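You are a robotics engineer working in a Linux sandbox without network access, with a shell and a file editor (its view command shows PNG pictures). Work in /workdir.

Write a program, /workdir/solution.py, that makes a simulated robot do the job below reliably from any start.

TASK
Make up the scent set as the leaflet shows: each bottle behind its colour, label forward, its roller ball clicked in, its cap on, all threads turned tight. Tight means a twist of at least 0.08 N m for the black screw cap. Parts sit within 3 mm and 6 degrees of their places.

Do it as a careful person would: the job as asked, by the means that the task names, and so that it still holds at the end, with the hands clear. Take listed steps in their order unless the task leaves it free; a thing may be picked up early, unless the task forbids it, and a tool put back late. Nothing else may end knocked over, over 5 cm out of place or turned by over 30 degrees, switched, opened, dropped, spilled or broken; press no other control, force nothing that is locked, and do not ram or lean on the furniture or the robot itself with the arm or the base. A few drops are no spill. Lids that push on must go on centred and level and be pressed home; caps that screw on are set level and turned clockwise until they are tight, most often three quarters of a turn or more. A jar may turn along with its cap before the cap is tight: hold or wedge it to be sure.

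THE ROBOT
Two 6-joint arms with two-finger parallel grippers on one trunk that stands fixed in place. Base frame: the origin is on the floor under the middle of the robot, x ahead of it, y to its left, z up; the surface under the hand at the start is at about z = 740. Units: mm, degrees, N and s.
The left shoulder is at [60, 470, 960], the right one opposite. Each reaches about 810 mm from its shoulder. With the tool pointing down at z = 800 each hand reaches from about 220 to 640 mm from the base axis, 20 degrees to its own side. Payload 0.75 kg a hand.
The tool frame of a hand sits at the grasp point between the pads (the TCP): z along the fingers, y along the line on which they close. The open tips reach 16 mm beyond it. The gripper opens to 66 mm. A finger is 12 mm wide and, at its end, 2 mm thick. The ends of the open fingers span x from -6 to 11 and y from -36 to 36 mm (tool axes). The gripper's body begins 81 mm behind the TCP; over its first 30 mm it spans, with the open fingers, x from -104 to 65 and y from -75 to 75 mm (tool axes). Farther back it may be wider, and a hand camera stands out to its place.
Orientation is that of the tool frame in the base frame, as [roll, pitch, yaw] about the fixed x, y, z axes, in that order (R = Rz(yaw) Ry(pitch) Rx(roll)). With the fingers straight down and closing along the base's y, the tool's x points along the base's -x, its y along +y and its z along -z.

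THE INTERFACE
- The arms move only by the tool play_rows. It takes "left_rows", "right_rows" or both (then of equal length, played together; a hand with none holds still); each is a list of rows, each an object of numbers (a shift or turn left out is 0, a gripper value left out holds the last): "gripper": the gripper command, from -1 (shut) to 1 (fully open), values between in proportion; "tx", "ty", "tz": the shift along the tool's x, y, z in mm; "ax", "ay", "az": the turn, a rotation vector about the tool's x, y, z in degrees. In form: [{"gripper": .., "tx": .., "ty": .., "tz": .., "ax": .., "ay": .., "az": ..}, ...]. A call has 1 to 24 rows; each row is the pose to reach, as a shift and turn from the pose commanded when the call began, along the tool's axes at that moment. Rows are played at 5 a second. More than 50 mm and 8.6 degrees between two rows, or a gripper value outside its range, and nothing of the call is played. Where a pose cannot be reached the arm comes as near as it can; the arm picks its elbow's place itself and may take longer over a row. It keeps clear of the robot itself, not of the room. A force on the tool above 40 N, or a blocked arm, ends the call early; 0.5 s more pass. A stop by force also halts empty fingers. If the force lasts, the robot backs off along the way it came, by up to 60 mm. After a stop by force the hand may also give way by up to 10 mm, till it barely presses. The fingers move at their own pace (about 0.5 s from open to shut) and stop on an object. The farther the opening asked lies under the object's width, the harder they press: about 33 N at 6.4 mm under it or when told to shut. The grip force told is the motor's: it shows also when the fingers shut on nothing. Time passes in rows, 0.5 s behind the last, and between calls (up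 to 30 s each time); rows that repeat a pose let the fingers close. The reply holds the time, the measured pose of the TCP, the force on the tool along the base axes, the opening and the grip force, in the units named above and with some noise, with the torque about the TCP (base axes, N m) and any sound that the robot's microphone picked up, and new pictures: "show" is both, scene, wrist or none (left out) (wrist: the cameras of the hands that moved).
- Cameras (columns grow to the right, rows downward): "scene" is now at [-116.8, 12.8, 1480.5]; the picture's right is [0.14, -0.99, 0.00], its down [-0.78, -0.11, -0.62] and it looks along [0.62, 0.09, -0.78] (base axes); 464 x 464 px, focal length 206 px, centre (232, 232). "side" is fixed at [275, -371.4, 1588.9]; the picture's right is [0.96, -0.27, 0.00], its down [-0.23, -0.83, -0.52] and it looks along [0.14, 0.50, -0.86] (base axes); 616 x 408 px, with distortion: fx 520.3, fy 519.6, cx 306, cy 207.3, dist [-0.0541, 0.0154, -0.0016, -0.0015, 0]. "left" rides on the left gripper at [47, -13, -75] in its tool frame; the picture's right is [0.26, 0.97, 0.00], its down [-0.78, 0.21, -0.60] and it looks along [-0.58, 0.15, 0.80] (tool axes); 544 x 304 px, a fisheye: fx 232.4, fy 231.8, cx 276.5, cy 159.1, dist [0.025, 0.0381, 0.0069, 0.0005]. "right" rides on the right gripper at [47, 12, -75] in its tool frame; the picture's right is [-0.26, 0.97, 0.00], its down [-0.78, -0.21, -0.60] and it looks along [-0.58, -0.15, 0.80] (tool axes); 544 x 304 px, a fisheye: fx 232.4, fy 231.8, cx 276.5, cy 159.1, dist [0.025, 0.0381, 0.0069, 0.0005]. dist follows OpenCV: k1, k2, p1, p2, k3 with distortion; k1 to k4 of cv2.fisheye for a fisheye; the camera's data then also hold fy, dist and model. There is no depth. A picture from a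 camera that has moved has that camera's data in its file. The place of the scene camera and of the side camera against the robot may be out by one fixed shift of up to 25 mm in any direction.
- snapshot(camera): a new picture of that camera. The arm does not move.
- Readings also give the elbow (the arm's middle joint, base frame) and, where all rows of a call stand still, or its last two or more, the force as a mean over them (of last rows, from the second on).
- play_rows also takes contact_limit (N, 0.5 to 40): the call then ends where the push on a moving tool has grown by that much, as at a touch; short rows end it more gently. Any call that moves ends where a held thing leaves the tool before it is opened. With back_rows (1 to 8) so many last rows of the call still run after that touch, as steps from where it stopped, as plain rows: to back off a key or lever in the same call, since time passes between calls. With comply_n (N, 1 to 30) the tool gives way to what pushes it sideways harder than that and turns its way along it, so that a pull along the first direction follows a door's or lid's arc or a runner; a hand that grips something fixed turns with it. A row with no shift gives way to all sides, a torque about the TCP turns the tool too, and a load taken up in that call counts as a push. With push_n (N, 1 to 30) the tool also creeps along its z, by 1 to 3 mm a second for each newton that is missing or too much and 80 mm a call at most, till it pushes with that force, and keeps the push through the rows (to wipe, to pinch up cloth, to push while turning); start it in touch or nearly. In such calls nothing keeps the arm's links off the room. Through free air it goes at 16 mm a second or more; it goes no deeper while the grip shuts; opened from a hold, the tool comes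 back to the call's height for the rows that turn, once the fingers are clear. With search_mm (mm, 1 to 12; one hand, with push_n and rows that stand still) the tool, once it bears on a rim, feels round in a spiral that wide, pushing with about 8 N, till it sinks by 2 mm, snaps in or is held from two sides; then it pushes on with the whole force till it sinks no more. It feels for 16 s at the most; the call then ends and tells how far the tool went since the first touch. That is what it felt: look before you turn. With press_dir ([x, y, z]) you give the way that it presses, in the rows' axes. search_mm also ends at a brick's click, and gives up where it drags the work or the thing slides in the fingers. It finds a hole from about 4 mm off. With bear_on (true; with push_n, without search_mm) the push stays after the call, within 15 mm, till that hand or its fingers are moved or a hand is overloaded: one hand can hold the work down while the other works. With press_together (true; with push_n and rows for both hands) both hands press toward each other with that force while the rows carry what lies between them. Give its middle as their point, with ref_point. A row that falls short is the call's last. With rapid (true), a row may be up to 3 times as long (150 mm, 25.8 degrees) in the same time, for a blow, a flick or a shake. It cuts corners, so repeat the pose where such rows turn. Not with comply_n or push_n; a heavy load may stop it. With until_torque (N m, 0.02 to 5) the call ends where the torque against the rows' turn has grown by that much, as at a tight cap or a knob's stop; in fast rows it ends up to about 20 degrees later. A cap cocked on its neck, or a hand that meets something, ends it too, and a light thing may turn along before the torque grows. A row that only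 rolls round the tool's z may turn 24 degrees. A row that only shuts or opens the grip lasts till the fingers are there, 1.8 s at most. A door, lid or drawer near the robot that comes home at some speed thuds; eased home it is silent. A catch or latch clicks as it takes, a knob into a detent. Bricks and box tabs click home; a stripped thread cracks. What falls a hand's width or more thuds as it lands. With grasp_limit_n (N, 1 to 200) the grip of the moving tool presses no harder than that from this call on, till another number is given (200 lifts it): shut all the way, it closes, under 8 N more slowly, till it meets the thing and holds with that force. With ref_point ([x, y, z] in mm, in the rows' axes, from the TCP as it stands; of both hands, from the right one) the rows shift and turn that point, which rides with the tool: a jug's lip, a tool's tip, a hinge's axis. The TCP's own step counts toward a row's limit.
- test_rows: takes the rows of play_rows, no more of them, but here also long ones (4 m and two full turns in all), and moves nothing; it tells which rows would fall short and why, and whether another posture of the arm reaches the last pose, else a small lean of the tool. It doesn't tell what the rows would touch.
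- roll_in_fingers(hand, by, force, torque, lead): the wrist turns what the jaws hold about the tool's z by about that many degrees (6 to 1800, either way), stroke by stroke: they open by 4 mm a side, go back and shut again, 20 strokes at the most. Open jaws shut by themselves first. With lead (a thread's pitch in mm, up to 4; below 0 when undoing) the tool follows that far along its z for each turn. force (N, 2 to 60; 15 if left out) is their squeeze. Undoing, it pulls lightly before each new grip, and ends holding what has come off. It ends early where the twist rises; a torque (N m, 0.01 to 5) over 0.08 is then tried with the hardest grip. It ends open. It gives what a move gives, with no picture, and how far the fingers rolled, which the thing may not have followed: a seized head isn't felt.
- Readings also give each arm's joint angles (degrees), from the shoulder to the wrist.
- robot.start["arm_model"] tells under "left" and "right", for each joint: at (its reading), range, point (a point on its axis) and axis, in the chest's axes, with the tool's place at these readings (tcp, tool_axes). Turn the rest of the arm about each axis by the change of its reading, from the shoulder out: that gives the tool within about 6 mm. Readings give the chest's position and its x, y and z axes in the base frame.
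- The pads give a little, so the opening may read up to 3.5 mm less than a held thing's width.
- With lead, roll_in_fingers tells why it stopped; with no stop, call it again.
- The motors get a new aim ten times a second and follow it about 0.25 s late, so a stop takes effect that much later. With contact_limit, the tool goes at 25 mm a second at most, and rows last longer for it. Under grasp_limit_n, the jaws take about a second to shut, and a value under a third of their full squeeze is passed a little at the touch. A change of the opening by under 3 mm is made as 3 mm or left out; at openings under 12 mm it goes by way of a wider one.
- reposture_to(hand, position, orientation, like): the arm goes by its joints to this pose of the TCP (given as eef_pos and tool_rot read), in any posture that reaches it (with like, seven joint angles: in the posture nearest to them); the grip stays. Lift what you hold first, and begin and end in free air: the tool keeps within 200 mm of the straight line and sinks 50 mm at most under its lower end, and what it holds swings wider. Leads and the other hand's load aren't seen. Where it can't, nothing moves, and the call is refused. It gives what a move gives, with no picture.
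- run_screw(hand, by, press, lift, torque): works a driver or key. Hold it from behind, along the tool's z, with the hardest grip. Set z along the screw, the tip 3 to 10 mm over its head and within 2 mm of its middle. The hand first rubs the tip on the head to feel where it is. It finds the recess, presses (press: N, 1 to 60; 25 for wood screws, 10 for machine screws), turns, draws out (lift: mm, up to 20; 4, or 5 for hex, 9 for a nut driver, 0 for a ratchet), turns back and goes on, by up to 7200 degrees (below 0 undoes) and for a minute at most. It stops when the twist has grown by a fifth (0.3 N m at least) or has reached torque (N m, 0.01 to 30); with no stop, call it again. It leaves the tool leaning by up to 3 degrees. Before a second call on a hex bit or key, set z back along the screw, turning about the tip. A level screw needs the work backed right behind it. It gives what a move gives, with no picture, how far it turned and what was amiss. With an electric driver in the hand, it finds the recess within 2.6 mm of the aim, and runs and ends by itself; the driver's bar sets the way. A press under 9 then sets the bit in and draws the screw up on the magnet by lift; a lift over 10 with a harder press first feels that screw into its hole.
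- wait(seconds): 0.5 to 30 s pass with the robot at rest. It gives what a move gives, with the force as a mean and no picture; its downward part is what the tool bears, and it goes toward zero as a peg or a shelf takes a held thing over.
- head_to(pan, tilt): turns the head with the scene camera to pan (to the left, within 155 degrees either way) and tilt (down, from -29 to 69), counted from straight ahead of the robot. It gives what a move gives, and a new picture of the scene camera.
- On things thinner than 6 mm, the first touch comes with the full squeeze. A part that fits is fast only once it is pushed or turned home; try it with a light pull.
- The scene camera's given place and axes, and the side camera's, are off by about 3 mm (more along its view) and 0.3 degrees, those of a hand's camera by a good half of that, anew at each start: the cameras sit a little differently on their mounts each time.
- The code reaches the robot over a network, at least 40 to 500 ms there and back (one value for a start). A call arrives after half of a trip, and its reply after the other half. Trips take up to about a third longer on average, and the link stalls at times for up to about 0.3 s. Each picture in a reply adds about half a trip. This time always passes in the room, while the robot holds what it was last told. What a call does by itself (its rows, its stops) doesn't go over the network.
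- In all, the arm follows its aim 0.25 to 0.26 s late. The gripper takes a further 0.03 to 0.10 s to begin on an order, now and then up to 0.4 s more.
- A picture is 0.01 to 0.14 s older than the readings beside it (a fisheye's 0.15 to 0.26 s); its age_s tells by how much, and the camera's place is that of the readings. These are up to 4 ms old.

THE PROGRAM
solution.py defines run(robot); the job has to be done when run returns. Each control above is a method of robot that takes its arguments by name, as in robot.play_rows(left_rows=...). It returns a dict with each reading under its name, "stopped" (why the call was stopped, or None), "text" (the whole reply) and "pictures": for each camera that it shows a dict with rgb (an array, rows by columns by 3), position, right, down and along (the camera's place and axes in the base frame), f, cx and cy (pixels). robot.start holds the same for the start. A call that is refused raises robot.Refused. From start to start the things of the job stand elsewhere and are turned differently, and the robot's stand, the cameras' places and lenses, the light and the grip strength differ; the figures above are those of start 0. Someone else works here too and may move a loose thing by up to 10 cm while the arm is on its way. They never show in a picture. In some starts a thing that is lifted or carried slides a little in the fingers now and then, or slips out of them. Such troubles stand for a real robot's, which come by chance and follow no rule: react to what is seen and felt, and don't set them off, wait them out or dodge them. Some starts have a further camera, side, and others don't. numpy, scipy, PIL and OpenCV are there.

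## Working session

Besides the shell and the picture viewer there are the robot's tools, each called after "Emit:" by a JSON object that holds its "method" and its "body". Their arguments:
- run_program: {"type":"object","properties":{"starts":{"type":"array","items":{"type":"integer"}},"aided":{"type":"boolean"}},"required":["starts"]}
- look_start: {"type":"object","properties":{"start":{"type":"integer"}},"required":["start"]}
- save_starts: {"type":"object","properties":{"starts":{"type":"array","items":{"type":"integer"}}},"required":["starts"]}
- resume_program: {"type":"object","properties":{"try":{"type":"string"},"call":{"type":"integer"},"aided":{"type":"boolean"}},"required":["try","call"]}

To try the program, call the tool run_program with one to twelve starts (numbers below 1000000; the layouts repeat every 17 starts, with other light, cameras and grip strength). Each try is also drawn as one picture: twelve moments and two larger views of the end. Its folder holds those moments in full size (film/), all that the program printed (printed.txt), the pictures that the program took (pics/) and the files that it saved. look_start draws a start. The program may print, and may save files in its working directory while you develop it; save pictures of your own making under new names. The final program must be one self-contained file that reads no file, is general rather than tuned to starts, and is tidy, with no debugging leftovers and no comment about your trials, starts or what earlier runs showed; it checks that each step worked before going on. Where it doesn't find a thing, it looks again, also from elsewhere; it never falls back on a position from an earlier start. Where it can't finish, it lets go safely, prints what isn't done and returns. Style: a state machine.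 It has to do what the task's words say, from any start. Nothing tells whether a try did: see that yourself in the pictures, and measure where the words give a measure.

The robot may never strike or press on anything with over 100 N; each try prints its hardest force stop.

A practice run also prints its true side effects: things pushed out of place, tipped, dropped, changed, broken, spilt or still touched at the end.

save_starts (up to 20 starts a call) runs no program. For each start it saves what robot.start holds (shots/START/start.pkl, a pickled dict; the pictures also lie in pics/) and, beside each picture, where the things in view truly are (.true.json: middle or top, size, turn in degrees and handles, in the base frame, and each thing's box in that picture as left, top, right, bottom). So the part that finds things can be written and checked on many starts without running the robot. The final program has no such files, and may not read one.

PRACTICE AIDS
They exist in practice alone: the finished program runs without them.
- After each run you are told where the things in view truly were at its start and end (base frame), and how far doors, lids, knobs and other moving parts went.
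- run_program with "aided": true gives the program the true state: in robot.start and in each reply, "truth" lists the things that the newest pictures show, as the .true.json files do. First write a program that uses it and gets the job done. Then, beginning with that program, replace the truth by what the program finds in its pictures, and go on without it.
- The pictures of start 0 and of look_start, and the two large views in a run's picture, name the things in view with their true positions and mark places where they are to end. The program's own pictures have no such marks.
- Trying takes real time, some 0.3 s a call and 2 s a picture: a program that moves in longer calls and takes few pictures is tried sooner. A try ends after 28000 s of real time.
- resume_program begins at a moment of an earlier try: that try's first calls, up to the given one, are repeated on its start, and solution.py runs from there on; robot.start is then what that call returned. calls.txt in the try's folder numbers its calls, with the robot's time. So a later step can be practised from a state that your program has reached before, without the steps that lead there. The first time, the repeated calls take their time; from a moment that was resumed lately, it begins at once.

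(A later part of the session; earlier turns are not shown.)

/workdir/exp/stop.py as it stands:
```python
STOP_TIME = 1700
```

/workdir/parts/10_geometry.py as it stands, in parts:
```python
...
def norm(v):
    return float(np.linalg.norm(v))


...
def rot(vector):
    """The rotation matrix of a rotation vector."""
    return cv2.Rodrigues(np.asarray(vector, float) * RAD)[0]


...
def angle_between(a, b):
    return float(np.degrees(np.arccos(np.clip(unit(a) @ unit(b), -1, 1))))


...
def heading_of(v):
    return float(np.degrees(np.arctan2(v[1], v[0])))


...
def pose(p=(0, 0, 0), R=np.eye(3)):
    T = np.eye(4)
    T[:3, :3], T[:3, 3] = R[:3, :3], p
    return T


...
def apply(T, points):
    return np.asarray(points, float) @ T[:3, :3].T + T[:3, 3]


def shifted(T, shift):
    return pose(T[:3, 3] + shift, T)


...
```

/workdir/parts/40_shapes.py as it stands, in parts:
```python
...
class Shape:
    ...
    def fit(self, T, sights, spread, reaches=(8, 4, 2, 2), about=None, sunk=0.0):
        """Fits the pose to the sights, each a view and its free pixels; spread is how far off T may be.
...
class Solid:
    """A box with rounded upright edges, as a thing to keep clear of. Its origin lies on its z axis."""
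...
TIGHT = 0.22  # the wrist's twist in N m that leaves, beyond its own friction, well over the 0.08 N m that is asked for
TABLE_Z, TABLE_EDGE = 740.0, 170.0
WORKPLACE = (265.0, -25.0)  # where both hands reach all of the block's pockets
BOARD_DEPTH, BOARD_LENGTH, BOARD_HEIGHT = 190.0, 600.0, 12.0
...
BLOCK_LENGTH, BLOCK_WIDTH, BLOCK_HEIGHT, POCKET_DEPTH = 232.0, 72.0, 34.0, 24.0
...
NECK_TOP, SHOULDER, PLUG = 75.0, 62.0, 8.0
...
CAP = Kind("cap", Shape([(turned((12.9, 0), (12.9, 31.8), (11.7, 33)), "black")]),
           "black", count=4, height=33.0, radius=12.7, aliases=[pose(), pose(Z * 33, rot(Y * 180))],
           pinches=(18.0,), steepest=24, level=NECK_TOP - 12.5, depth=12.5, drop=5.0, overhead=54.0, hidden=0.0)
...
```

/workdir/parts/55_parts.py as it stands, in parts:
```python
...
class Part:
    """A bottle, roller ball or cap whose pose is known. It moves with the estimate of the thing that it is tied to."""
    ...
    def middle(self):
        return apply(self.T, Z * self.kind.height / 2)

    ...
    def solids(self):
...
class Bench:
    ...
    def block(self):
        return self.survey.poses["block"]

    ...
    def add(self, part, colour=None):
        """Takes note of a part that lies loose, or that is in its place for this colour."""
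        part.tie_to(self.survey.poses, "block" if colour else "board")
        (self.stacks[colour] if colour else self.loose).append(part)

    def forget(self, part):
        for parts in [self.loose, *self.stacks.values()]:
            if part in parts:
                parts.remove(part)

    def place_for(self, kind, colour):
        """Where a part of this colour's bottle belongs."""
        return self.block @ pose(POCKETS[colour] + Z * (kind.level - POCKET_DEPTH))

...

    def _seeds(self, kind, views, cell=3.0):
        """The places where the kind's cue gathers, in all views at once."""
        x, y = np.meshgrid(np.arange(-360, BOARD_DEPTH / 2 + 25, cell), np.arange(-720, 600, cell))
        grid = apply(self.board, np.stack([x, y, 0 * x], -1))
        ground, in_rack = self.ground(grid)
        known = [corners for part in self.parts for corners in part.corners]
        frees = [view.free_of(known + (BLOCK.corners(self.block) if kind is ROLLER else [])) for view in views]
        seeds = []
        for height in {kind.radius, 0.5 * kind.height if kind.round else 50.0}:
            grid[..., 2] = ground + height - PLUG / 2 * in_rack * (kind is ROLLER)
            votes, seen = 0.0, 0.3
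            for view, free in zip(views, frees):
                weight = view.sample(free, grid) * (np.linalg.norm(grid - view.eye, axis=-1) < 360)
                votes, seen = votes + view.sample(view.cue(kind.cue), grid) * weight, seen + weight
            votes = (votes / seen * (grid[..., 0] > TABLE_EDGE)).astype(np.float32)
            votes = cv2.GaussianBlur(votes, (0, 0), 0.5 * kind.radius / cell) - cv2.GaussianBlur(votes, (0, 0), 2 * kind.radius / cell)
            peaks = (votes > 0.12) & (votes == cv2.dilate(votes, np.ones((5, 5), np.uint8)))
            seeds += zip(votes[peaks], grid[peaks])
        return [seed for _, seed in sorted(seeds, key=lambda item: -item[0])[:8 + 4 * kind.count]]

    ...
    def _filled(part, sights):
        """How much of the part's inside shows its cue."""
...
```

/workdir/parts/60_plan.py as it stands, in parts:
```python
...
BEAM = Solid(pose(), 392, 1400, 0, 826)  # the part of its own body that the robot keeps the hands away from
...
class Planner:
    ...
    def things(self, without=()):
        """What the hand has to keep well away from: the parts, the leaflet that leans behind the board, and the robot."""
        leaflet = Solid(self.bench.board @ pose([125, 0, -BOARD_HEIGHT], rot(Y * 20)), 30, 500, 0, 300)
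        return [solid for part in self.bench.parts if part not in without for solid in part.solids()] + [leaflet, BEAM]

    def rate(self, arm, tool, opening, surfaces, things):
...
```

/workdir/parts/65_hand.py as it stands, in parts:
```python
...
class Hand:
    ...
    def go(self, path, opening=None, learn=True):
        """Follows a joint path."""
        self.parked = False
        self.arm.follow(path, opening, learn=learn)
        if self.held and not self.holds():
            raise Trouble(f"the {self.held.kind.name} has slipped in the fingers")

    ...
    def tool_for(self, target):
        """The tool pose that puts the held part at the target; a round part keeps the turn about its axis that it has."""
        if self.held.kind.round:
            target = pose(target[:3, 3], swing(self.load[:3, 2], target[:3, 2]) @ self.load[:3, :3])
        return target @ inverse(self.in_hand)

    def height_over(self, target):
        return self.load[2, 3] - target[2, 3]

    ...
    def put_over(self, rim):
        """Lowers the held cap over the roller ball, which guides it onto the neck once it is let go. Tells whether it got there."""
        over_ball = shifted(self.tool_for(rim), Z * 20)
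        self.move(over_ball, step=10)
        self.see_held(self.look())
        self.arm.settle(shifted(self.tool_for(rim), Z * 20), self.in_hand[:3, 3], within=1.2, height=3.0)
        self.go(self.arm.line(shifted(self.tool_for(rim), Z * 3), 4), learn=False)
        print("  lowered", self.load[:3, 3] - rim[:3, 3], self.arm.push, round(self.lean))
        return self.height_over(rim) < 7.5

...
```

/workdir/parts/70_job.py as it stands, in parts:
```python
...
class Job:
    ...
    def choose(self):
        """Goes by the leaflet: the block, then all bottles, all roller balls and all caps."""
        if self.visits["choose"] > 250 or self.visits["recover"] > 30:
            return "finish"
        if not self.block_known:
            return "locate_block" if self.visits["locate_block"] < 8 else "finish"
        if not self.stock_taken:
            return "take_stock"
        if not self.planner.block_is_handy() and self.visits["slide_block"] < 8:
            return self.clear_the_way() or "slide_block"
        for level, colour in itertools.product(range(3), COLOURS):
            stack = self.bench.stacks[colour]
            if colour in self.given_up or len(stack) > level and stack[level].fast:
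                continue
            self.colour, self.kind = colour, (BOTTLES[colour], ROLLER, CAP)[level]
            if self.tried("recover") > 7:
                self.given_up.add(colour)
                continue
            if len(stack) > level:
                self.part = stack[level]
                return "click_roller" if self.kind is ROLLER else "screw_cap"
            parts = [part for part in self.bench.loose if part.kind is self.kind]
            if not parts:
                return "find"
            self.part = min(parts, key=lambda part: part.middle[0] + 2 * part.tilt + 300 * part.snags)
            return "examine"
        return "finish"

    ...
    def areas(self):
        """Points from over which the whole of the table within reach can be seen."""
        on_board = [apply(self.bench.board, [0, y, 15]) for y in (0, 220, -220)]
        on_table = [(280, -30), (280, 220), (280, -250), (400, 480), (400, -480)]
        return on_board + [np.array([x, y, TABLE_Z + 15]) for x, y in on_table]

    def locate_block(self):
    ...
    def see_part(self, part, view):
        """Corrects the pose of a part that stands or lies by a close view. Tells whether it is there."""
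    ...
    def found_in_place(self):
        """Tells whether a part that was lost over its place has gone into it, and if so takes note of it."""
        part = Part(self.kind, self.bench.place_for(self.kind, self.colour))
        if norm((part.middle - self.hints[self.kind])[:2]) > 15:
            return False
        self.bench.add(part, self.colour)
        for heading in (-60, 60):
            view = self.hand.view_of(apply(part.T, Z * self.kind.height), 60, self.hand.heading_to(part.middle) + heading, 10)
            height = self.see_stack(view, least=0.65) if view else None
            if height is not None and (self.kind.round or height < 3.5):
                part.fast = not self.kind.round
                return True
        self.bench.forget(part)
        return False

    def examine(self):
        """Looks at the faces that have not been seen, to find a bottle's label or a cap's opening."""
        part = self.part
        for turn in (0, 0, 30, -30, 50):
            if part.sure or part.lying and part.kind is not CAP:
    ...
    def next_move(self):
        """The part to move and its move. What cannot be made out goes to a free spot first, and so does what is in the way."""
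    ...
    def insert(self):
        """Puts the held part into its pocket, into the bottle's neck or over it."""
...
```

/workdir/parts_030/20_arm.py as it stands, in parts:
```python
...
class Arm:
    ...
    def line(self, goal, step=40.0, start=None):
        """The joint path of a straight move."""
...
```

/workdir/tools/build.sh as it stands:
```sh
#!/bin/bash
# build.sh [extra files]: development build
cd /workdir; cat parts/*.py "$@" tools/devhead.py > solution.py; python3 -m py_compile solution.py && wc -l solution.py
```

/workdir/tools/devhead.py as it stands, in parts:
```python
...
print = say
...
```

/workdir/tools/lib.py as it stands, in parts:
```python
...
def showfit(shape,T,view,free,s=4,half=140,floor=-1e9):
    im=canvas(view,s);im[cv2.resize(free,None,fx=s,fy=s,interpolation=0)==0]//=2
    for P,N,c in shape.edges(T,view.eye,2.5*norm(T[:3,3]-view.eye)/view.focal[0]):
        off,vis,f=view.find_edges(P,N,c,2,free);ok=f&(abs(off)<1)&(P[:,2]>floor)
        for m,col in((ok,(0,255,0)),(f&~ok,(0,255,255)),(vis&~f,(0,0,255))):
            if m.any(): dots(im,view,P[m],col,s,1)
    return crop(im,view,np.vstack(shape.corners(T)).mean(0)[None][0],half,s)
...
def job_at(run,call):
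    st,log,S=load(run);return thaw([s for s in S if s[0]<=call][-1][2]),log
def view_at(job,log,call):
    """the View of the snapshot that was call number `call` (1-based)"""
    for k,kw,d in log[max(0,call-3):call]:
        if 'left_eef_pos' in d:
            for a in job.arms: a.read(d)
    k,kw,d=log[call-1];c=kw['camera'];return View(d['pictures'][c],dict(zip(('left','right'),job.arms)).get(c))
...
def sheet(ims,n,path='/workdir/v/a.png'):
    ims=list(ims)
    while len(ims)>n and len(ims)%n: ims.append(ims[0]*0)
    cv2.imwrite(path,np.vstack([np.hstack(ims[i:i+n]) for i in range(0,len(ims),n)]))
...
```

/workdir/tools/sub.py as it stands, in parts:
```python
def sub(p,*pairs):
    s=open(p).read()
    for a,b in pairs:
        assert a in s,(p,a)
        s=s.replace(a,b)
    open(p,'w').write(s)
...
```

```bash
cd /workdir && rm -rf runs/033_* runs/034_* runs/035_*/pics runs/026_* && python3 - <<'E'
import sys; sys.path.insert(0,'tools')
from sub import *
sub('parts/65_hand.py',
('''        """Lowers the held cap over the roller ball, which guides it onto the neck once it is let go. Tells whether it got there."""''',
 '''        """Lowers the held cap over the roller ball, which guides it onto the neck. Tells whether it got there."""'''),
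('''self.go(self.arm.line(shifted(self.tool_for(rim), Z * 3), 4), learn=False)''','''self.go(self.arm.line(shifted(self.tool_for(rim), -Z * 3), 4), learn=False)'''),
('''return self.height_over(rim) < 7.5''','''return self.height_over(rim) < 4'''))
sub('parts/55_parts.py',
('''    def _seeds(self, kind, views, cell=3.0):''','''    def cocked(self, kind, colour, views):
        """The round part that these views show to hang askew on the bottle of this colour, or None."""
        foot = apply(self.place_for(kind, colour), Z * (kind.depth + (5 if kind is CAP else -2)))
        sights, spread = self.sights(Part(kind, pose(foot)), views), [3, 3, 3, 15, 15, 0]
        guesses = [pose(foot, rot(Z * heading) @ rot(Y * 30)) for heading in range(0, 360, 45)]
        fits = [kind.shape.fit(T, sights, spread, (16, 8, 4, 2, 2)) for T in guesses if len(sights) > 1]
        T, score = max(fits, key=lambda fit: fit[1], default=(None, 0.0))
        print("  cocked", score)
        if score < 0.6:
            return None
        part = Part(kind, pose(T[:3, 3], rot(Z * heading_of(T[:3, 2])) @ rot(Y * angle_between(T[:3, 2], Z))))
        part.votes[0] = 3
        return part

    def _seeds(self, kind, views, cell=3.0):'''),
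('np.arange(-720, 600, cell))','np.arange(-TABLE_LENGTH / 2, TABLE_LENGTH / 2 - 40, cell))'))
sub('parts/40_shapes.py',('TABLE_Z, TABLE_EDGE = 740.0, 170.0','TABLE_Z, TABLE_EDGE, TABLE_LENGTH = 740.0, 170.0, 1180.0'))
sub('parts/60_plan.py',
('''        """What the hand has to keep well away from: the parts, the leaflet that leans behind the board, and the robot."""
        leaflet = Solid(self.bench.board @ pose([125, 0, -BOARD_HEIGHT], rot(Y * 20)), 30, 500, 0, 300)
        return [solid for part in self.bench.parts if part not in without for solid in part.solids()] + [leaflet, BEAM]
''','''        """What the hand has to keep well away from: the parts, what stands behind the board, the wall and the robot."""
        table = self.bench.board @ pose(-Z * BOARD_HEIGHT)
        leaflet = Solid(table @ pose(X * 125, rot(Y * 20)), 30, 500, 0, 300)
        clutter = [Solid(table @ pose([270, y, 0]), 300, 320, 0, 78) for y in (-460, 460)]
        wall = Solid(table @ pose(Y * (TABLE_LENGTH / 2 + 40)), 1200, 100, 0, 1000)
        parts = [solid for part in self.bench.parts if part not in without for solid in part.solids()]
        return parts + clutter + [leaflet, wall, BEAM]
'''))
sub('parts/70_job.py',
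('''        on_board = [apply(self.bench.board, [0, y, 15]) for y in (0, 220, -220)]
        on_table = [(280, -30), (280, 220), (280, -250), (400, 480), (400, -480)]
        return on_board + [np.array([x, y, TABLE_Z + 15]) for x, y in on_table]
''','''        on_board = [apply(self.bench.board, [0, y, 15]) for y in (0, 220, -220)]
        beside = [apply(self.bench.board, [-100, y, 0]) for y in (400, -480)]
        return on_board + [np.array([280, y, TABLE_Z + 15]) for y in (-30, 220, -250)] + beside
'''),
('''            self.part = min(parts, key=lambda part: part.middle[0] + 2 * part.tilt + 300 * part.snags)
''','''            on_the_set = [part for part in parts if part.middle[2] > self.bench.block[2, 3] + SHOULDER - POCKET_DEPTH]
            self.part = min(on_the_set or parts, key=lambda part: part.middle[0] + 2 * part.tilt + 300 * part.snags)
'''),
('''        """Tells whether a part that was lost over its place has gone into it, and if so takes note of it."""
        part = Part(self.kind, self.bench.place_for(self.kind, self.colour))
        if norm((part.middle - self.hints[self.kind])[:2]) > 15:
''','''        """Tells whether a part that was lost over its place has gone into it or hangs on it, and if so takes note of it."""
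        part, views = Part(self.kind, self.bench.place_for(self.kind, self.colour)), []
        if norm((part.middle - self.hints[self.kind])[:2]) > 20:
'''),
('''                part.fast = not self.kind.round
                return True
        self.bench.forget(part)
        return False
''','''                part.fast = not self.kind.round
                return True
            views += [view] if view else []
        self.bench.forget(part)
        part = self.bench.cocked(self.kind, self.colour, views) if self.kind.round else None
        if part:
            self.bench.add(part)
        return part is not None
'''))
E
cat > /tmp/b.py <<'E'
import sys; sys.path.insert(0,'/workdir/tools')
from lib import *
ims=[]
for run,c0,cs in (('032_start218',541,(544,546)),('032_start221',289,(292,294))):
    job,log=job_at(run,c0);V=[view_at(job,log,c) for c in cs];t=time.time()
    p=job.bench.cocked(CAP,job.colour,V);print(job.state,time.time()-t,p.middle-job.bench.stacks[job.colour][0].middle,p.tilt)
    ims+=[showfit(CAP.shape,p.T,v,f,3,130) for v,f in job.bench.sights(p,V)]
    job.bench.add(p);job.part=p;t=time.time();part,m=job.next_move();print(time.time()-t,m.cost,m.arm.side,(p.T@m.grip)[:3,:3],(m.target@m.grip)[:3,2],m.gap)
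    p0=p.T;print(job.see_part(p,view_at(job,log,c0)))
sheet(ims,4)
E
python3 /tmp/b.py
```

```text
  cocked 0.8319327731092437
find 0.0594635009765625 [-0.65 -6.29 55.59] 26.959425648133802
0.49831390380859375 1.0672677383888376 right [[ 0.18 -0.98  0.07]
 [-0.95 -0.15  0.26]
 [-0.24 -0.12 -0.96]] [-0.   -0.21 -0.98] 6.0
  see cap 1.0 [-0.1  -0.04  0.15 -0.   -0.   -0.  ]
True
  cocked 0.9212598425196851
find 0.06074357032775879 [-9.   -8.74 55.84] 40.744928346412
0.32326459884643555 1.6158754908370017 right [[-0.65 -0.74  0.19]
 [-0.71  0.68  0.21]
 [-0.29  0.   -0.96]] [-0.11 -0.39 -0.91] 6.0
  see cap 1.0 [-0.42 -0.3  -0.46 -0.   -0.   -0.  ]
True
```

View /workdir/v/a.png

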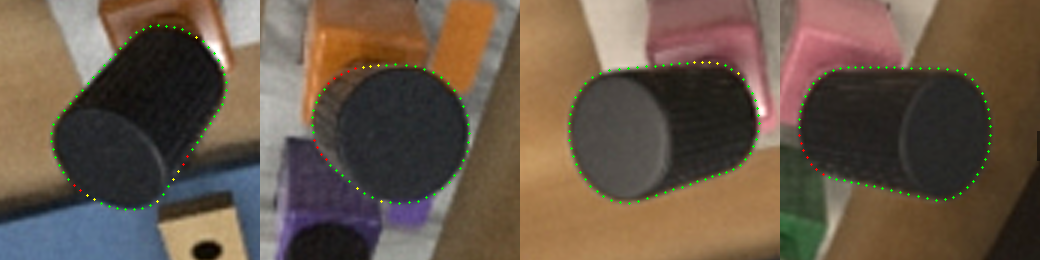

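```bash
cd /workdir && python3 - <<'E'
import sys; sys.path.insert(0,'tools')
from sub import *
sub('parts/55_parts.py',('''        if score < 0.6:
            return None
        part = Part(kind, pose(T''','''        if score < 0.6 or self._filled(Part(kind, T), sights) < 0.45:
            return None
        part = Part(kind, pose(T'''))
E
python3 /tmp/b.py | grep -c True; python3 tools/resume.py 032_start218 541; tools/build.sh exp/resume.py exp/stop.py
```

```text
2
541 find 21654
2359 solution.py
```

Emit:
{"method": "resume_program", "body": {"try": "032_start218", "call": 541, "aided": true}}

```text
start 218: the program ran to its end; ended at 1088 s after 59 calls; force stops 0; side effects: none; picture: runs/036_start218/film.png
truly, at the start (base frame, mm): marble tester block middle [396.0, 85.0, 769.0], turned -130.0 degrees; pink scent bottle middle [418.0, 311.0, 790.0], turned -93.0 degrees; green scent bottle middle [519.0, 241.0, 790.0], turned -85.0 degrees; purple scent bottle middle [417.0, 236.0, 790.0], turned 41.0 degrees; orange scent bottle middle [504.0, 322.0, 790.0], turned -158.0 degrees; roller ball middle [394.0, -83.0, 761.0], turned 141.0 degrees; black screw cap middle [396.0, -178.0, 769.0], turned -90.0 degrees; roller ball middle [450.0, -113.0, 768.0], turned -90.0 degrees; black screw cap middle [446.0, -190.0, 769.0], turned -90.0 degrees; roller ball middle [494.0, -114.0, 768.0], turned -90.0 degrees; black screw cap middle [496.0, -179.0, 769.0], turned -90.0 degrees; roller ball middle [538.0, -114.0, 768.0], turned -90.0 degrees; black screw cap middle [546.0, -191.0, 769.0], turned -90.0 degrees; blue work board middle [473.0, 66.0, 752.0], turned -90.0 degrees; scent set leaflet middle [698.0, 42.0, 873.0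], turned -95.0 degrees
truly, at the end (base frame, mm): marble tester block middle [276.0, -19.0, 757.0], turned -88.0 degrees; pink scent bottle middle [282.0, 64.0, 787.0], turned -91.0 degrees; green scent bottle middle [284.0, 9.0, 787.0], turned -90.0 degrees; purple scent bottle middle [285.0, -46.0, 787.0], turned -90.0 degrees; orange scent bottle middle [287.0, -101.0, 787.0], turned -91.0 degrees; roller ball middle [282.0, 64.0, 829.0], turned -123.0 degrees; black screw cap middle [282.0, 64.0, 829.0], turned -169.0 degrees; roller ball middle [284.0, 9.0, 829.0], turned 43.0 degrees; black screw cap middle [284.0, 9.0, 829.0], turned 164.0 degrees; roller ball middle [285.0, -46.0, 829.0], turned 178.0 degrees; black screw cap middle [285.0, -46.0, 829.0], turned 127.0 degrees; roller ball middle [287.0, -101.0, 829.0], turned 147.0 degrees; black screw cap middle [287.0, -101.0, 829.0], turned -13.0 degrees; towel middle [654.0, 502.0, 766.0], its own corners [[660.0, 409.0, 743.0], [716.0, 496.0, 743.0], [708.0, 614.0, 743.0], [601.0, 424.0, 773.0]], 20% lying open; yellow t-shirt middle [691.0, -400.0, 778.0], its own corners (two of the hem, then the upper outer ends) [[774.0, -392.0, 745.0], [703.0, -404.0, 745.0], [648.0, -297.0, 745.0], [749.0, -474.0, 745.0]], the middle of its top edge [607.0, -375.0, 747.0], 20% lying open; white washing tub middle [695.0, -390.0, 775.0], turned 90.0 degrees
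```

```bash
cd /workdir && tools/o.sh 036_start218 0 60 | grep -v "block\|twist" | head -30; cat parts/10_geometry.py; sed -n 140,221p parts/30_vision.py; cat parts/50_survey.py
```

```text
[0] resumed in find 971.3
[0] == find orange t=971
[3] stack cap 0.44 [ 0.26 -1.31 14.49]
[5] stack cap 0.16 [-0.42 -0.09 -0.04]
[5] cocked 0.85
[5] == choose orange t=984
[5] == examine orange t=984
[5] == fetch orange t=984
[7] see cap 0.8 [-0.3 -0.3 0.03 0. -0. -0. ]
[11] took cap right 23.6 [-3.66 -0.09 31.48] [-2.74 -0. 30.61]
[12] == insert orange t=993
[14] held 0.89 0.89 [ 0.02 -0.06 -0.23 -0.57 1.28 -0.34]
[14] stack roller ball 1.0 [-0.42 0.62 -0. ]
[16] held 0.91 0.91 [ 0.08 -0. 0.16 -0.33 0.36 -0.18]
[17] lowered [ 0.42 -0.15 -3.23] 4.4 11
[20] == screw_cap orange t=1003
[22] stack cap 0.98 [-0.99 -0. 8.21]
[32] == screw_cap orange t=1032
[34] stack cap 1.0 [-1.34 -0.63 6.13]
[44] == screw_cap orange t=1060
[46] stack cap 0.83 [-1.13 -0.81 4.35]
[52] STOPPED play_rows  13 (right hand): the torque grew by the amount asked
[58] stack cap 0.9 [-0.92 -0.35 -0.1 ]
[58] == choose orange t=1082
[58] == finish orange t=1082
import copy
import itertools
import re
from collections import Counter, namedtuple
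from dataclasses import dataclass

import cv2
import numpy as np
from scipy.linalg import block_diag
from scipy.spatial.transform import Rotation

# ---------------------------------------------------------------- geometry (mm and degrees)

X, Y, Z = np.eye(3)
RAD = np.pi / 180


def unit(v):
    v = np.asarray(v, float)
    return v / np.maximum(np.linalg.norm(v, axis=-1, keepdims=True), 1e-9)


def norm(v):
    return float(np.linalg.norm(v))


def wrap(angle):
    return (angle + 180) % 360 - 180


def rot(vector):
    """The rotation matrix of a rotation vector."""
    return cv2.Rodrigues(np.asarray(vector, float) * RAD)[0]


def turn_of(R):
    """The rotation vector of a rotation matrix."""
    return Rotation.from_matrix(R[:3, :3]).as_rotvec(degrees=True)


def angle_between(a, b):
    return float(np.degrees(np.arccos(np.clip(unit(a) @ unit(b), -1, 1))))


def swing(a, b):
    """The least rotation that takes the direction a to b."""
    return rot(unit(np.cross(a, b)) * angle_between(a, b))


def heading_of(v):
    return float(np.degrees(np.arctan2(v[1], v[0])))


def direction(heading):
    return np.array([np.cos(heading * RAD), np.sin(heading * RAD), 0])


def pose(p=(0, 0, 0), R=np.eye(3)):
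    T = np.eye(4)
    T[:3, :3], T[:3, 3] = R[:3, :3], p
    return T


def inverse(T):
    return pose(-T[:3, :3].T @ T[:3, 3], T[:3, :3].T)


def apply(T, points):
    return np.asarray(points, float) @ T[:3, :3].T + T[:3, 3]


def shifted(T, shift):
    return pose(T[:3, 3] + shift, T)


def spun(T, angle):
    """T turned about its own z."""
    return T @ pose(R=rot(Z * angle))


def backed(T, distance):
    """T drawn back along its own z."""
    return T @ pose(-Z * distance)


def nudged(T, twist):
    """T shifted by twist[:3] and turned about its own origin by twist[3:], along the outer axes."""
    return pose(T[:3, 3] + twist[:3], rot(twist[3:]) @ T[:3, :3])


def twist_between(A, B):
    """The twist that nudges A into B."""
    return np.r_[B[:3, 3] - A[:3, 3], turn_of(B[:3, :3] @ A[:3, :3].T)]


def upright(p, yaw=0.0):
    return pose(p, rot(Z * yaw))


def tool_down(p, heading, lean=0.0):
    """A tool pose whose camera faces the heading; lean swings the fingers forward from straight down."""
    return pose(p, rot(Z * heading) @ rot(-Y * lean) @ np.diag([-1.0, 1, -1]))


def ramp(value, low, high):
    """0 at low, 1 at high, in proportion between them."""
    return np.clip((value - low) / (high - low), 0, 1)


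class Trouble(Exception):
    """A step did not work out."""


    def free_of(self, bodies):
        """The free pixels that none of these convex bodies covers."""
        covered = np.zeros_like(self.free)
        for corners in bodies:
            self.paint(covered, corners)
        return self.free & ~cv2.dilate(covered, np.ones((5, 5), np.uint8))

    def find_edges(self, points, normals, cue, reach, free):
        """Looks along each normal for the place where a cue ends.

        Returns how far off it lies in pixels, whether it could be seen, and whether it was found.
        """
        pixel = normals * np.linalg.norm(points - self.eye, axis=1, keepdims=True) / self.focal[0]
        steps = np.arange(-reach - 2, reach + 2.01, 0.5)
        line = points[:, None] + pixel[:, None] * steps[:, None]
        visible = self.sample(free, line) > 0
        profile = self.sample(self.tones if cue == "any" else self.cue(cue), line)
        fall = (profile[:, :-8] + profile[:, 2:-6] - profile[:, 6:-2] - profile[:, 8:]) / 2
        fall = (np.linalg.norm(2 * fall - fall.mean(-1, keepdims=True), axis=-1) if cue == "any" else fall) * (visible[:, :-8] & visible[:, 8:])
        best = np.argmax(fall * np.exp(-0.3 * (steps[4:-4] / reach) ** 2), axis=1)
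        rows = np.arange(len(points))
        offset, found = steps[4:-4][best], fall[rows, best] > 0.3
        if reach <= 3:
            offset = offset + self._sharpest(points + pixel * offset[:, None], pixel)
        return offset, visible[:, len(steps) // 2], found

    def _sharpest(self, points, pixel):
        """How far from each point, to a fraction of a pixel, the colour changes fastest."""
        steps = np.arange(-2.5, 2.51, 0.5)
        line = points[:, None] + pixel[:, None] * steps[:, None]
        colours = self.sample(self.linear, line)
        slope = np.einsum("nsc,nc->ns", colours[:, 2:] - colours[:, :-2], colours[:, -2] - colours[:, 1])
        peak, rows = np.argmax(slope[:, 1:-1], axis=1) + 1, np.arange(len(points))
        a, b, c = slope[rows, peak - 1], slope[rows, peak], slope[rows, peak + 1]
        return steps[1:-1][peak] + 0.5 * np.clip(0.5 * (a - c) / np.minimum(a - 2 * b + c, -1e-12), -1, 1)


def hull_edges(corners, eye):
    """The edges that outline a convex body as seen from the eye, with the outward normals of their sight planes."""
    rays = unit(corners - eye)
    axis = max((-Z, unit(rays.mean(0))), key=lambda a: (rays @ a).min())
    side = unit(np.cross(axis, X if abs(axis[0]) < 0.9 else Y))
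    flat = np.c_[rays @ side, rays @ np.cross(axis, side)] / np.maximum(rays @ axis, 1e-3)[:, None]
    order = cv2.convexHull((flat * 1000).astype(np.float32), returnPoints=False).ravel()
    a, b = corners[order], corners[np.roll(order, -1)]
    normals = unit(np.cross(a - eye, b - eye))
    return a, b, -normals * np.sign(normals @ (corners.mean(0) - eye))[:, None]


def silhouette(corners, eye, spacing):
    """Evenly spaced points on a convex body's outline, with their outward normals."""
    a, b, normals = hull_edges(corners, eye)
    lengths = np.linalg.norm(np.cross(b - a, unit((a + b) / 2 - eye)), axis=1) + 1e-9
    ends = np.cumsum(lengths)
    count = max(12, int(ends[-1] / spacing))
    along = (np.arange(count) + 0.5) * ends[-1] / count
    i = np.searchsorted(ends, along)
    return b[i] + (a - b)[i] * ((ends[i] - along) / lengths[i])[:, None], normals[i]


def covered_by(corners, eye, points, margin):
    """Which points lie, as seen from the eye, within a convex body's outline grown by the margin."""
    return ((points - eye) @ hull_edges(corners, eye)[2].T).max(axis=-1) < margin


def robust_step(rows, offsets, scale, covariance, moved):
    """One step of a fit with a Gaussian prior, from which the fit has moved already. Outliers are given no weight."""
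    step = np.zeros(len(covariance))
    prior = np.linalg.inv(covariance)
    for width in (4, 2, 1, 1):
        weights = 1 / (1 + ((offsets - rows @ step) / (scale * width)) ** 2) ** 2 / max(scale, 0.8) ** 2
        information = prior + rows.T @ (rows * weights[:, None])
        step = np.linalg.solve(information, rows.T @ (weights * offsets) - prior @ moved)
    return step, np.linalg.inv(information)


def twist_rows(view, points, normals, origin):
    """How many pixels each edge point moves along its normal for a twist about the origin."""
    pixels = view.focal[0] / np.linalg.norm(points - view.eye, axis=1, keepdims=True)
    return np.c_[normals, np.cross(points - origin, normals) * RAD] * pixels


# ---------------------------------------------------------------- calibration and the large things

class Survey:
    """A Kalman filter over both arms' joint offsets and camera mounts, the board's pose and the block's pose."""

    SLOTS = {"left": 0, "right": 12, "board": 24, "block": 30}
    JITTER = np.array([0.3, 0.3, 0.3, 0.15, 0.15, 0.1])  # what the arm model leaves unexplained in one picture

    def __init__(self, arms):
        self.arms = arms
        arm = np.array([1.2, 0.6, 0.8, 3, 2, 2.5, 1.7, 1.7, 2.5, 0.2, 0.2, 0.2])
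        self.covariance = np.diag(np.r_[arm, arm, np.ones(12)] ** 2)
        self.poses = {}

    def place(self, name, T, spread):
        """Starts afresh with the pose of the board or the block."""
        span = slice(self.SLOTS[name], self.SLOTS[name] + 6)
        self.covariance[span], self.covariance[:, span] = 0, 0
        self.covariance[span, span] = np.diag(np.square(spread))
        self.poses[name] = T

    def doubt(self, name, spread):
        """Allows for the board or the block having moved by about so much."""
        span = slice(self.SLOTS[name], self.SLOTS[name] + 6)
        self.covariance[span, span] += np.diag(np.square(spread))

    def _rows(self, view, name, T, points, normals):
        arm, first = view.arm, self.SLOTS[view.arm.side]
        rows = np.zeros((len(points), 42))
        about_eye = twist_rows(view, points, normals, view.eye)
        tool = view.tool[:3, :3]
        rows[:, first:first + 6] = -about_eye @ arm.jacobian(view.reading + arm.offsets, view.eye)
        rows[:, first + 6:first + 12] = -about_eye @ block_diag(tool, tool)
        rows[:, self.SLOTS[name]:self.SLOTS[name] + 6] = twist_rows(view, points, normals, T[:3, 3])
        rows[:, 36:] = -twist_rows(view, points, normals, view.tool[:3, 3])
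        return rows

    def _state(self, view, change):
        """The camera's pose and the things' poses after a change of the state."""
        arm, first = view.arm, self.SLOTS[view.arm.side]
        offsets, eye = arm.offsets + change[first:first + 6], nudged(arm.eye, change[first + 6:first + 12])
        camera = nudged(arm.forward(view.reading + offsets), change[36:]) @ eye
        return camera, {name: nudged(T, change[self.SLOTS[name]:][:6]) for name, T in self.poses.items()}

    def update(self, view, name, hiding=(), seen_at=None):
        """Fits a hand camera's view of the board or the block, and takes it in if it agrees. Tells whether it did.

        seen_at is where the thing roughly appears, if that is far from where it is believed to be.
        """
        shape, weight, enough = {"board": (BOARD, 0.5, 0.45), "block": (BLOCK, 1.0, 0.68)}[name]
        prior, change = block_diag(self.covariance, np.diag(self.JITTER ** 2)), np.zeros(42)
        view.refresh()
        free, T = view.free_of(hiding), self.poses[name]
        points, normals = map(np.vstack, list(zip(*shape.edges(T, view.eye, 8.0)))[:2])
        rows = self._rows(view, name, T, points, normals)
        doubt = np.sqrt(np.sum(rows @ prior * rows, axis=1).max())
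        if seen_at is not None:
            shift = np.sum((apply(seen_at @ inverse(T), points) - points) * twist_rows(view, points, normals, X)[:, :3], axis=1)
            change, doubt = robust_step(rows, shift, 10.0, prior, change)[0], 4.0
        for reach in [reach for reach in (28, 14, 7) if reach < 5 * doubt] + [4, 2, 2]:
            view.T, poses = self._state(view, change)
            points, normals, offsets, in_sight = shape.measure(view, poses[name], reach, free, 8.0)
            rows = self._rows(view, name, poses[name], points, normals)
            step, posterior = robust_step(rows * weight, offsets * weight, reach / 4, prior, change)
            change += step
        if np.sum(np.abs(offsets) < 1.2) < enough * max(in_sight, 40) or change @ np.linalg.solve(prior, change) > 70:
            print("rejected", name, np.sum(np.abs(offsets) < 1.2), in_sight, change @ np.linalg.solve(prior, change))
            view.refresh()
            return False
        self._accept(view, change, posterior)
        return True

    def see_fingers(self, view):
        """Learns how the camera sits on its mount from where it sees the empty fingers."""
        arm, first = view.arm, self.SLOTS[view.arm.side] + 6
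        prior, change = block_diag(self.covariance, np.diag(self.JITTER ** 2)), np.zeros(42)
        for reach in (10, 6, 3, 2):
            view.T = nudged(arm.eye, change[first:first + 6])
            outlines = [silhouette((FINGER[0] + Y * view.width / 2) * [1, side, 1], view.eye, 3.0) for side in (-1, 1)]
            points, normals = map(np.vstack, zip(*outlines))
            offsets, _, found = view.find_edges(points, normals, "black", reach, np.ones_like(view.free))
            found &= points[:, 2] > -28
            rows = np.zeros((found.sum(), 42))
            rows[:, first:first + 6] = -twist_rows(view, points[found], normals[found], view.eye)
            step, posterior = robust_step(rows * 0.3, offsets[found] * 0.3, reach / 10, prior, change)
            change += step
        self._accept(view, change, posterior)

    def _accept(self, view, change, posterior):
        view.T, poses = self._state(view, change)
        self.poses.update(poses)
        self.covariance = posterior[:36, :36]
        for arm in self.arms:
            first = self.SLOTS[arm.side]
            arm.offsets, arm.eye = arm.offsets + change[first:first + 6], nudged(arm.eye, change[first + 6:first + 12])


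def best_match(view, layers, z, around, radius, yaws, cell, free=None):
    """Searches a level for a flat pattern.

    layers: (cue, [(x, y, length, width, weight)]), later rectangles drawn over earlier ones.
    Returns the best pose and its score, which is 1 for a perfect match that is all in sight.
    """
    size = max(np.hypot(abs(x) + length / 2, abs(y) + width / 2) for _, parts in layers for x, y, length, width, _ in parts)
    half, wide = int(size / cell) + 1, int((size + radius) / cell) + 1
    gx, gy = np.meshgrid(*[np.arange(-wide, wide + 1) * cell] * 2)
    grid = np.stack([around[0] + gx, around[1] + gy, np.full(gx.shape, z)], -1)
    seen = view.sample(view.free if free is None else free, grid)
    maps = [((2 * view.sample(view.cue(cue), grid) - 1) * seen).astype(np.float32) for cue, _ in layers]
    px, py = np.meshgrid(*[np.arange(-half, half + 1) * cell] * 2)
    best, best_score = None, -np.inf
    for yaw in yaws:
        c, s, _ = direction(yaw)
        u, v = c * px + s * py, c * py - s * px
        score, total = 0, 0
        for image, (_, parts) in zip(maps, layers):
            pattern = np.zeros(px.shape, np.float32)
            for x, y, length, width, weight in parts:
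                pattern[(np.abs(u - x) <= length / 2) & (np.abs(v - y) <= width / 2)] = weight
            score = score + cv2.matchTemplate(image, pattern, cv2.TM_CCORR)
            total += np.abs(pattern).sum()
        _, top, _, (i, j) = cv2.minMaxLoc(score / total)
        if top > best_score:
            best, best_score = upright(grid[j + half, i + half], yaw), top
    return best, best_score


BOARD_PATTERN = [("blue", [(0, 0, 250, 660, -1), (0, 0, 190, 600, 1)])]
BLOCK_PATTERN = [("white", [(0, 0, BLOCK_LENGTH + 30, BLOCK_WIDTH + 30, -0.5), (0, 0, BLOCK_LENGTH, BLOCK_WIDTH, 1)]
                  + [(*POCKETS[c][:2], 30, 30, -1) for c in COLOURS] + [(*PATCHES[c][:2], 30, 14, -1) for c in COLOURS])]
BLOCK_PATTERN += [(c, [(*PATCHES[c][:2], 28, 12, 3)]) for c in COLOURS]
```

```bash
cd /workdir && (timeout 560 python3 tools/t_plan.py 0 1 2 3 4 5 6 7 8 > v/p1.txt 2>&1 & timeout 560 python3 tools/t_plan.py 9 10 11 12 13 14 15 16 > v/p2.txt 2>&1; wait); cat v/p1.txt v/p2.txt | wc -l; cat v/p1.txt v/p2.txt | cut -c1-200 | head -8; grep -ci "none\|fail" v/p1.txt v/p2.txt
```

```text
17
0 12p blk [440. 108.] 13: l [-0.  6.] l0 23/23 2s | l-24 l-12 l0 l0 | r12 r12 r12 r12 | r0 r0 r0 r-24 | 4s
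1 12p blk [476.  85.] 153: l [ 0. 12.] l0 23/23 1s | l-24 l0 l0 l0 | r12 r12 r12 r12 | r0 r0 r0 r-24 | 4s
2 12p blk [500. 104.] -15: l [-0.  6.] l0 27/27 1s | l0 l-12 l-12 l-24 | r12 r12 r12 r24 | r-12 r0 r-12 r-24 | 5s
3 12p blk [453. 154.] -143: l [ 0. 12.] l0 24/24 2s | l0 l0 l-12 l-24 | r12 r12 r24 r24 | r-12 r0 r-12 r-24 | 6s
4 12p blk [399. 129.] 166: upr0/6[ 290 -230] upr0/6[ 290 -300] upr0/6[ 250 -300] l [ 0. 12.] l0 23/23 3s | l-24 l0 l0 l0 | r12 r12 r12 r24 | r12 r0 r-12 r-24 | 5s
5 12p blk [419.  76.] -112: l [ 0. 12.] l0 17/17 2s | l0 l-12 l-12 l-24 | r12 r12 r12 r24 | r-12 r0 r-12 r-24 | 6s
6 12p blk [462. 129.] 72: upr0/6[ 290 -230] upr0/6[ 250 -230] upr0/6[ 290 -300] l [-0.  6.] l0 22/22 3s | l-24 l0 l0 l0 | r12 r12 r24 r24 | r0 r0 r-12 r-24 | 5s
7 12p blk [436. 141.] -60: l [ 0. 12.] l0 21/21 2s | l0 l0 l-12 l-24 | r12 r24 r24 r36 | r-12 r-12 r-24 r-24 | 5s
v/p1.txt:0
v/p2.txt:0
```

```bash
cd /workdir && rm -rf runs/036_* runs/028_* parts_030 && cp -r parts parts_037 && tools/build.sh exp/stop.py; cat exp/stop.py; df -h . | tail -1
```

```text
2356 solution.py
STOP_TIME = 1700
/dev/vda        252G  3.5G   78G   5% /
```

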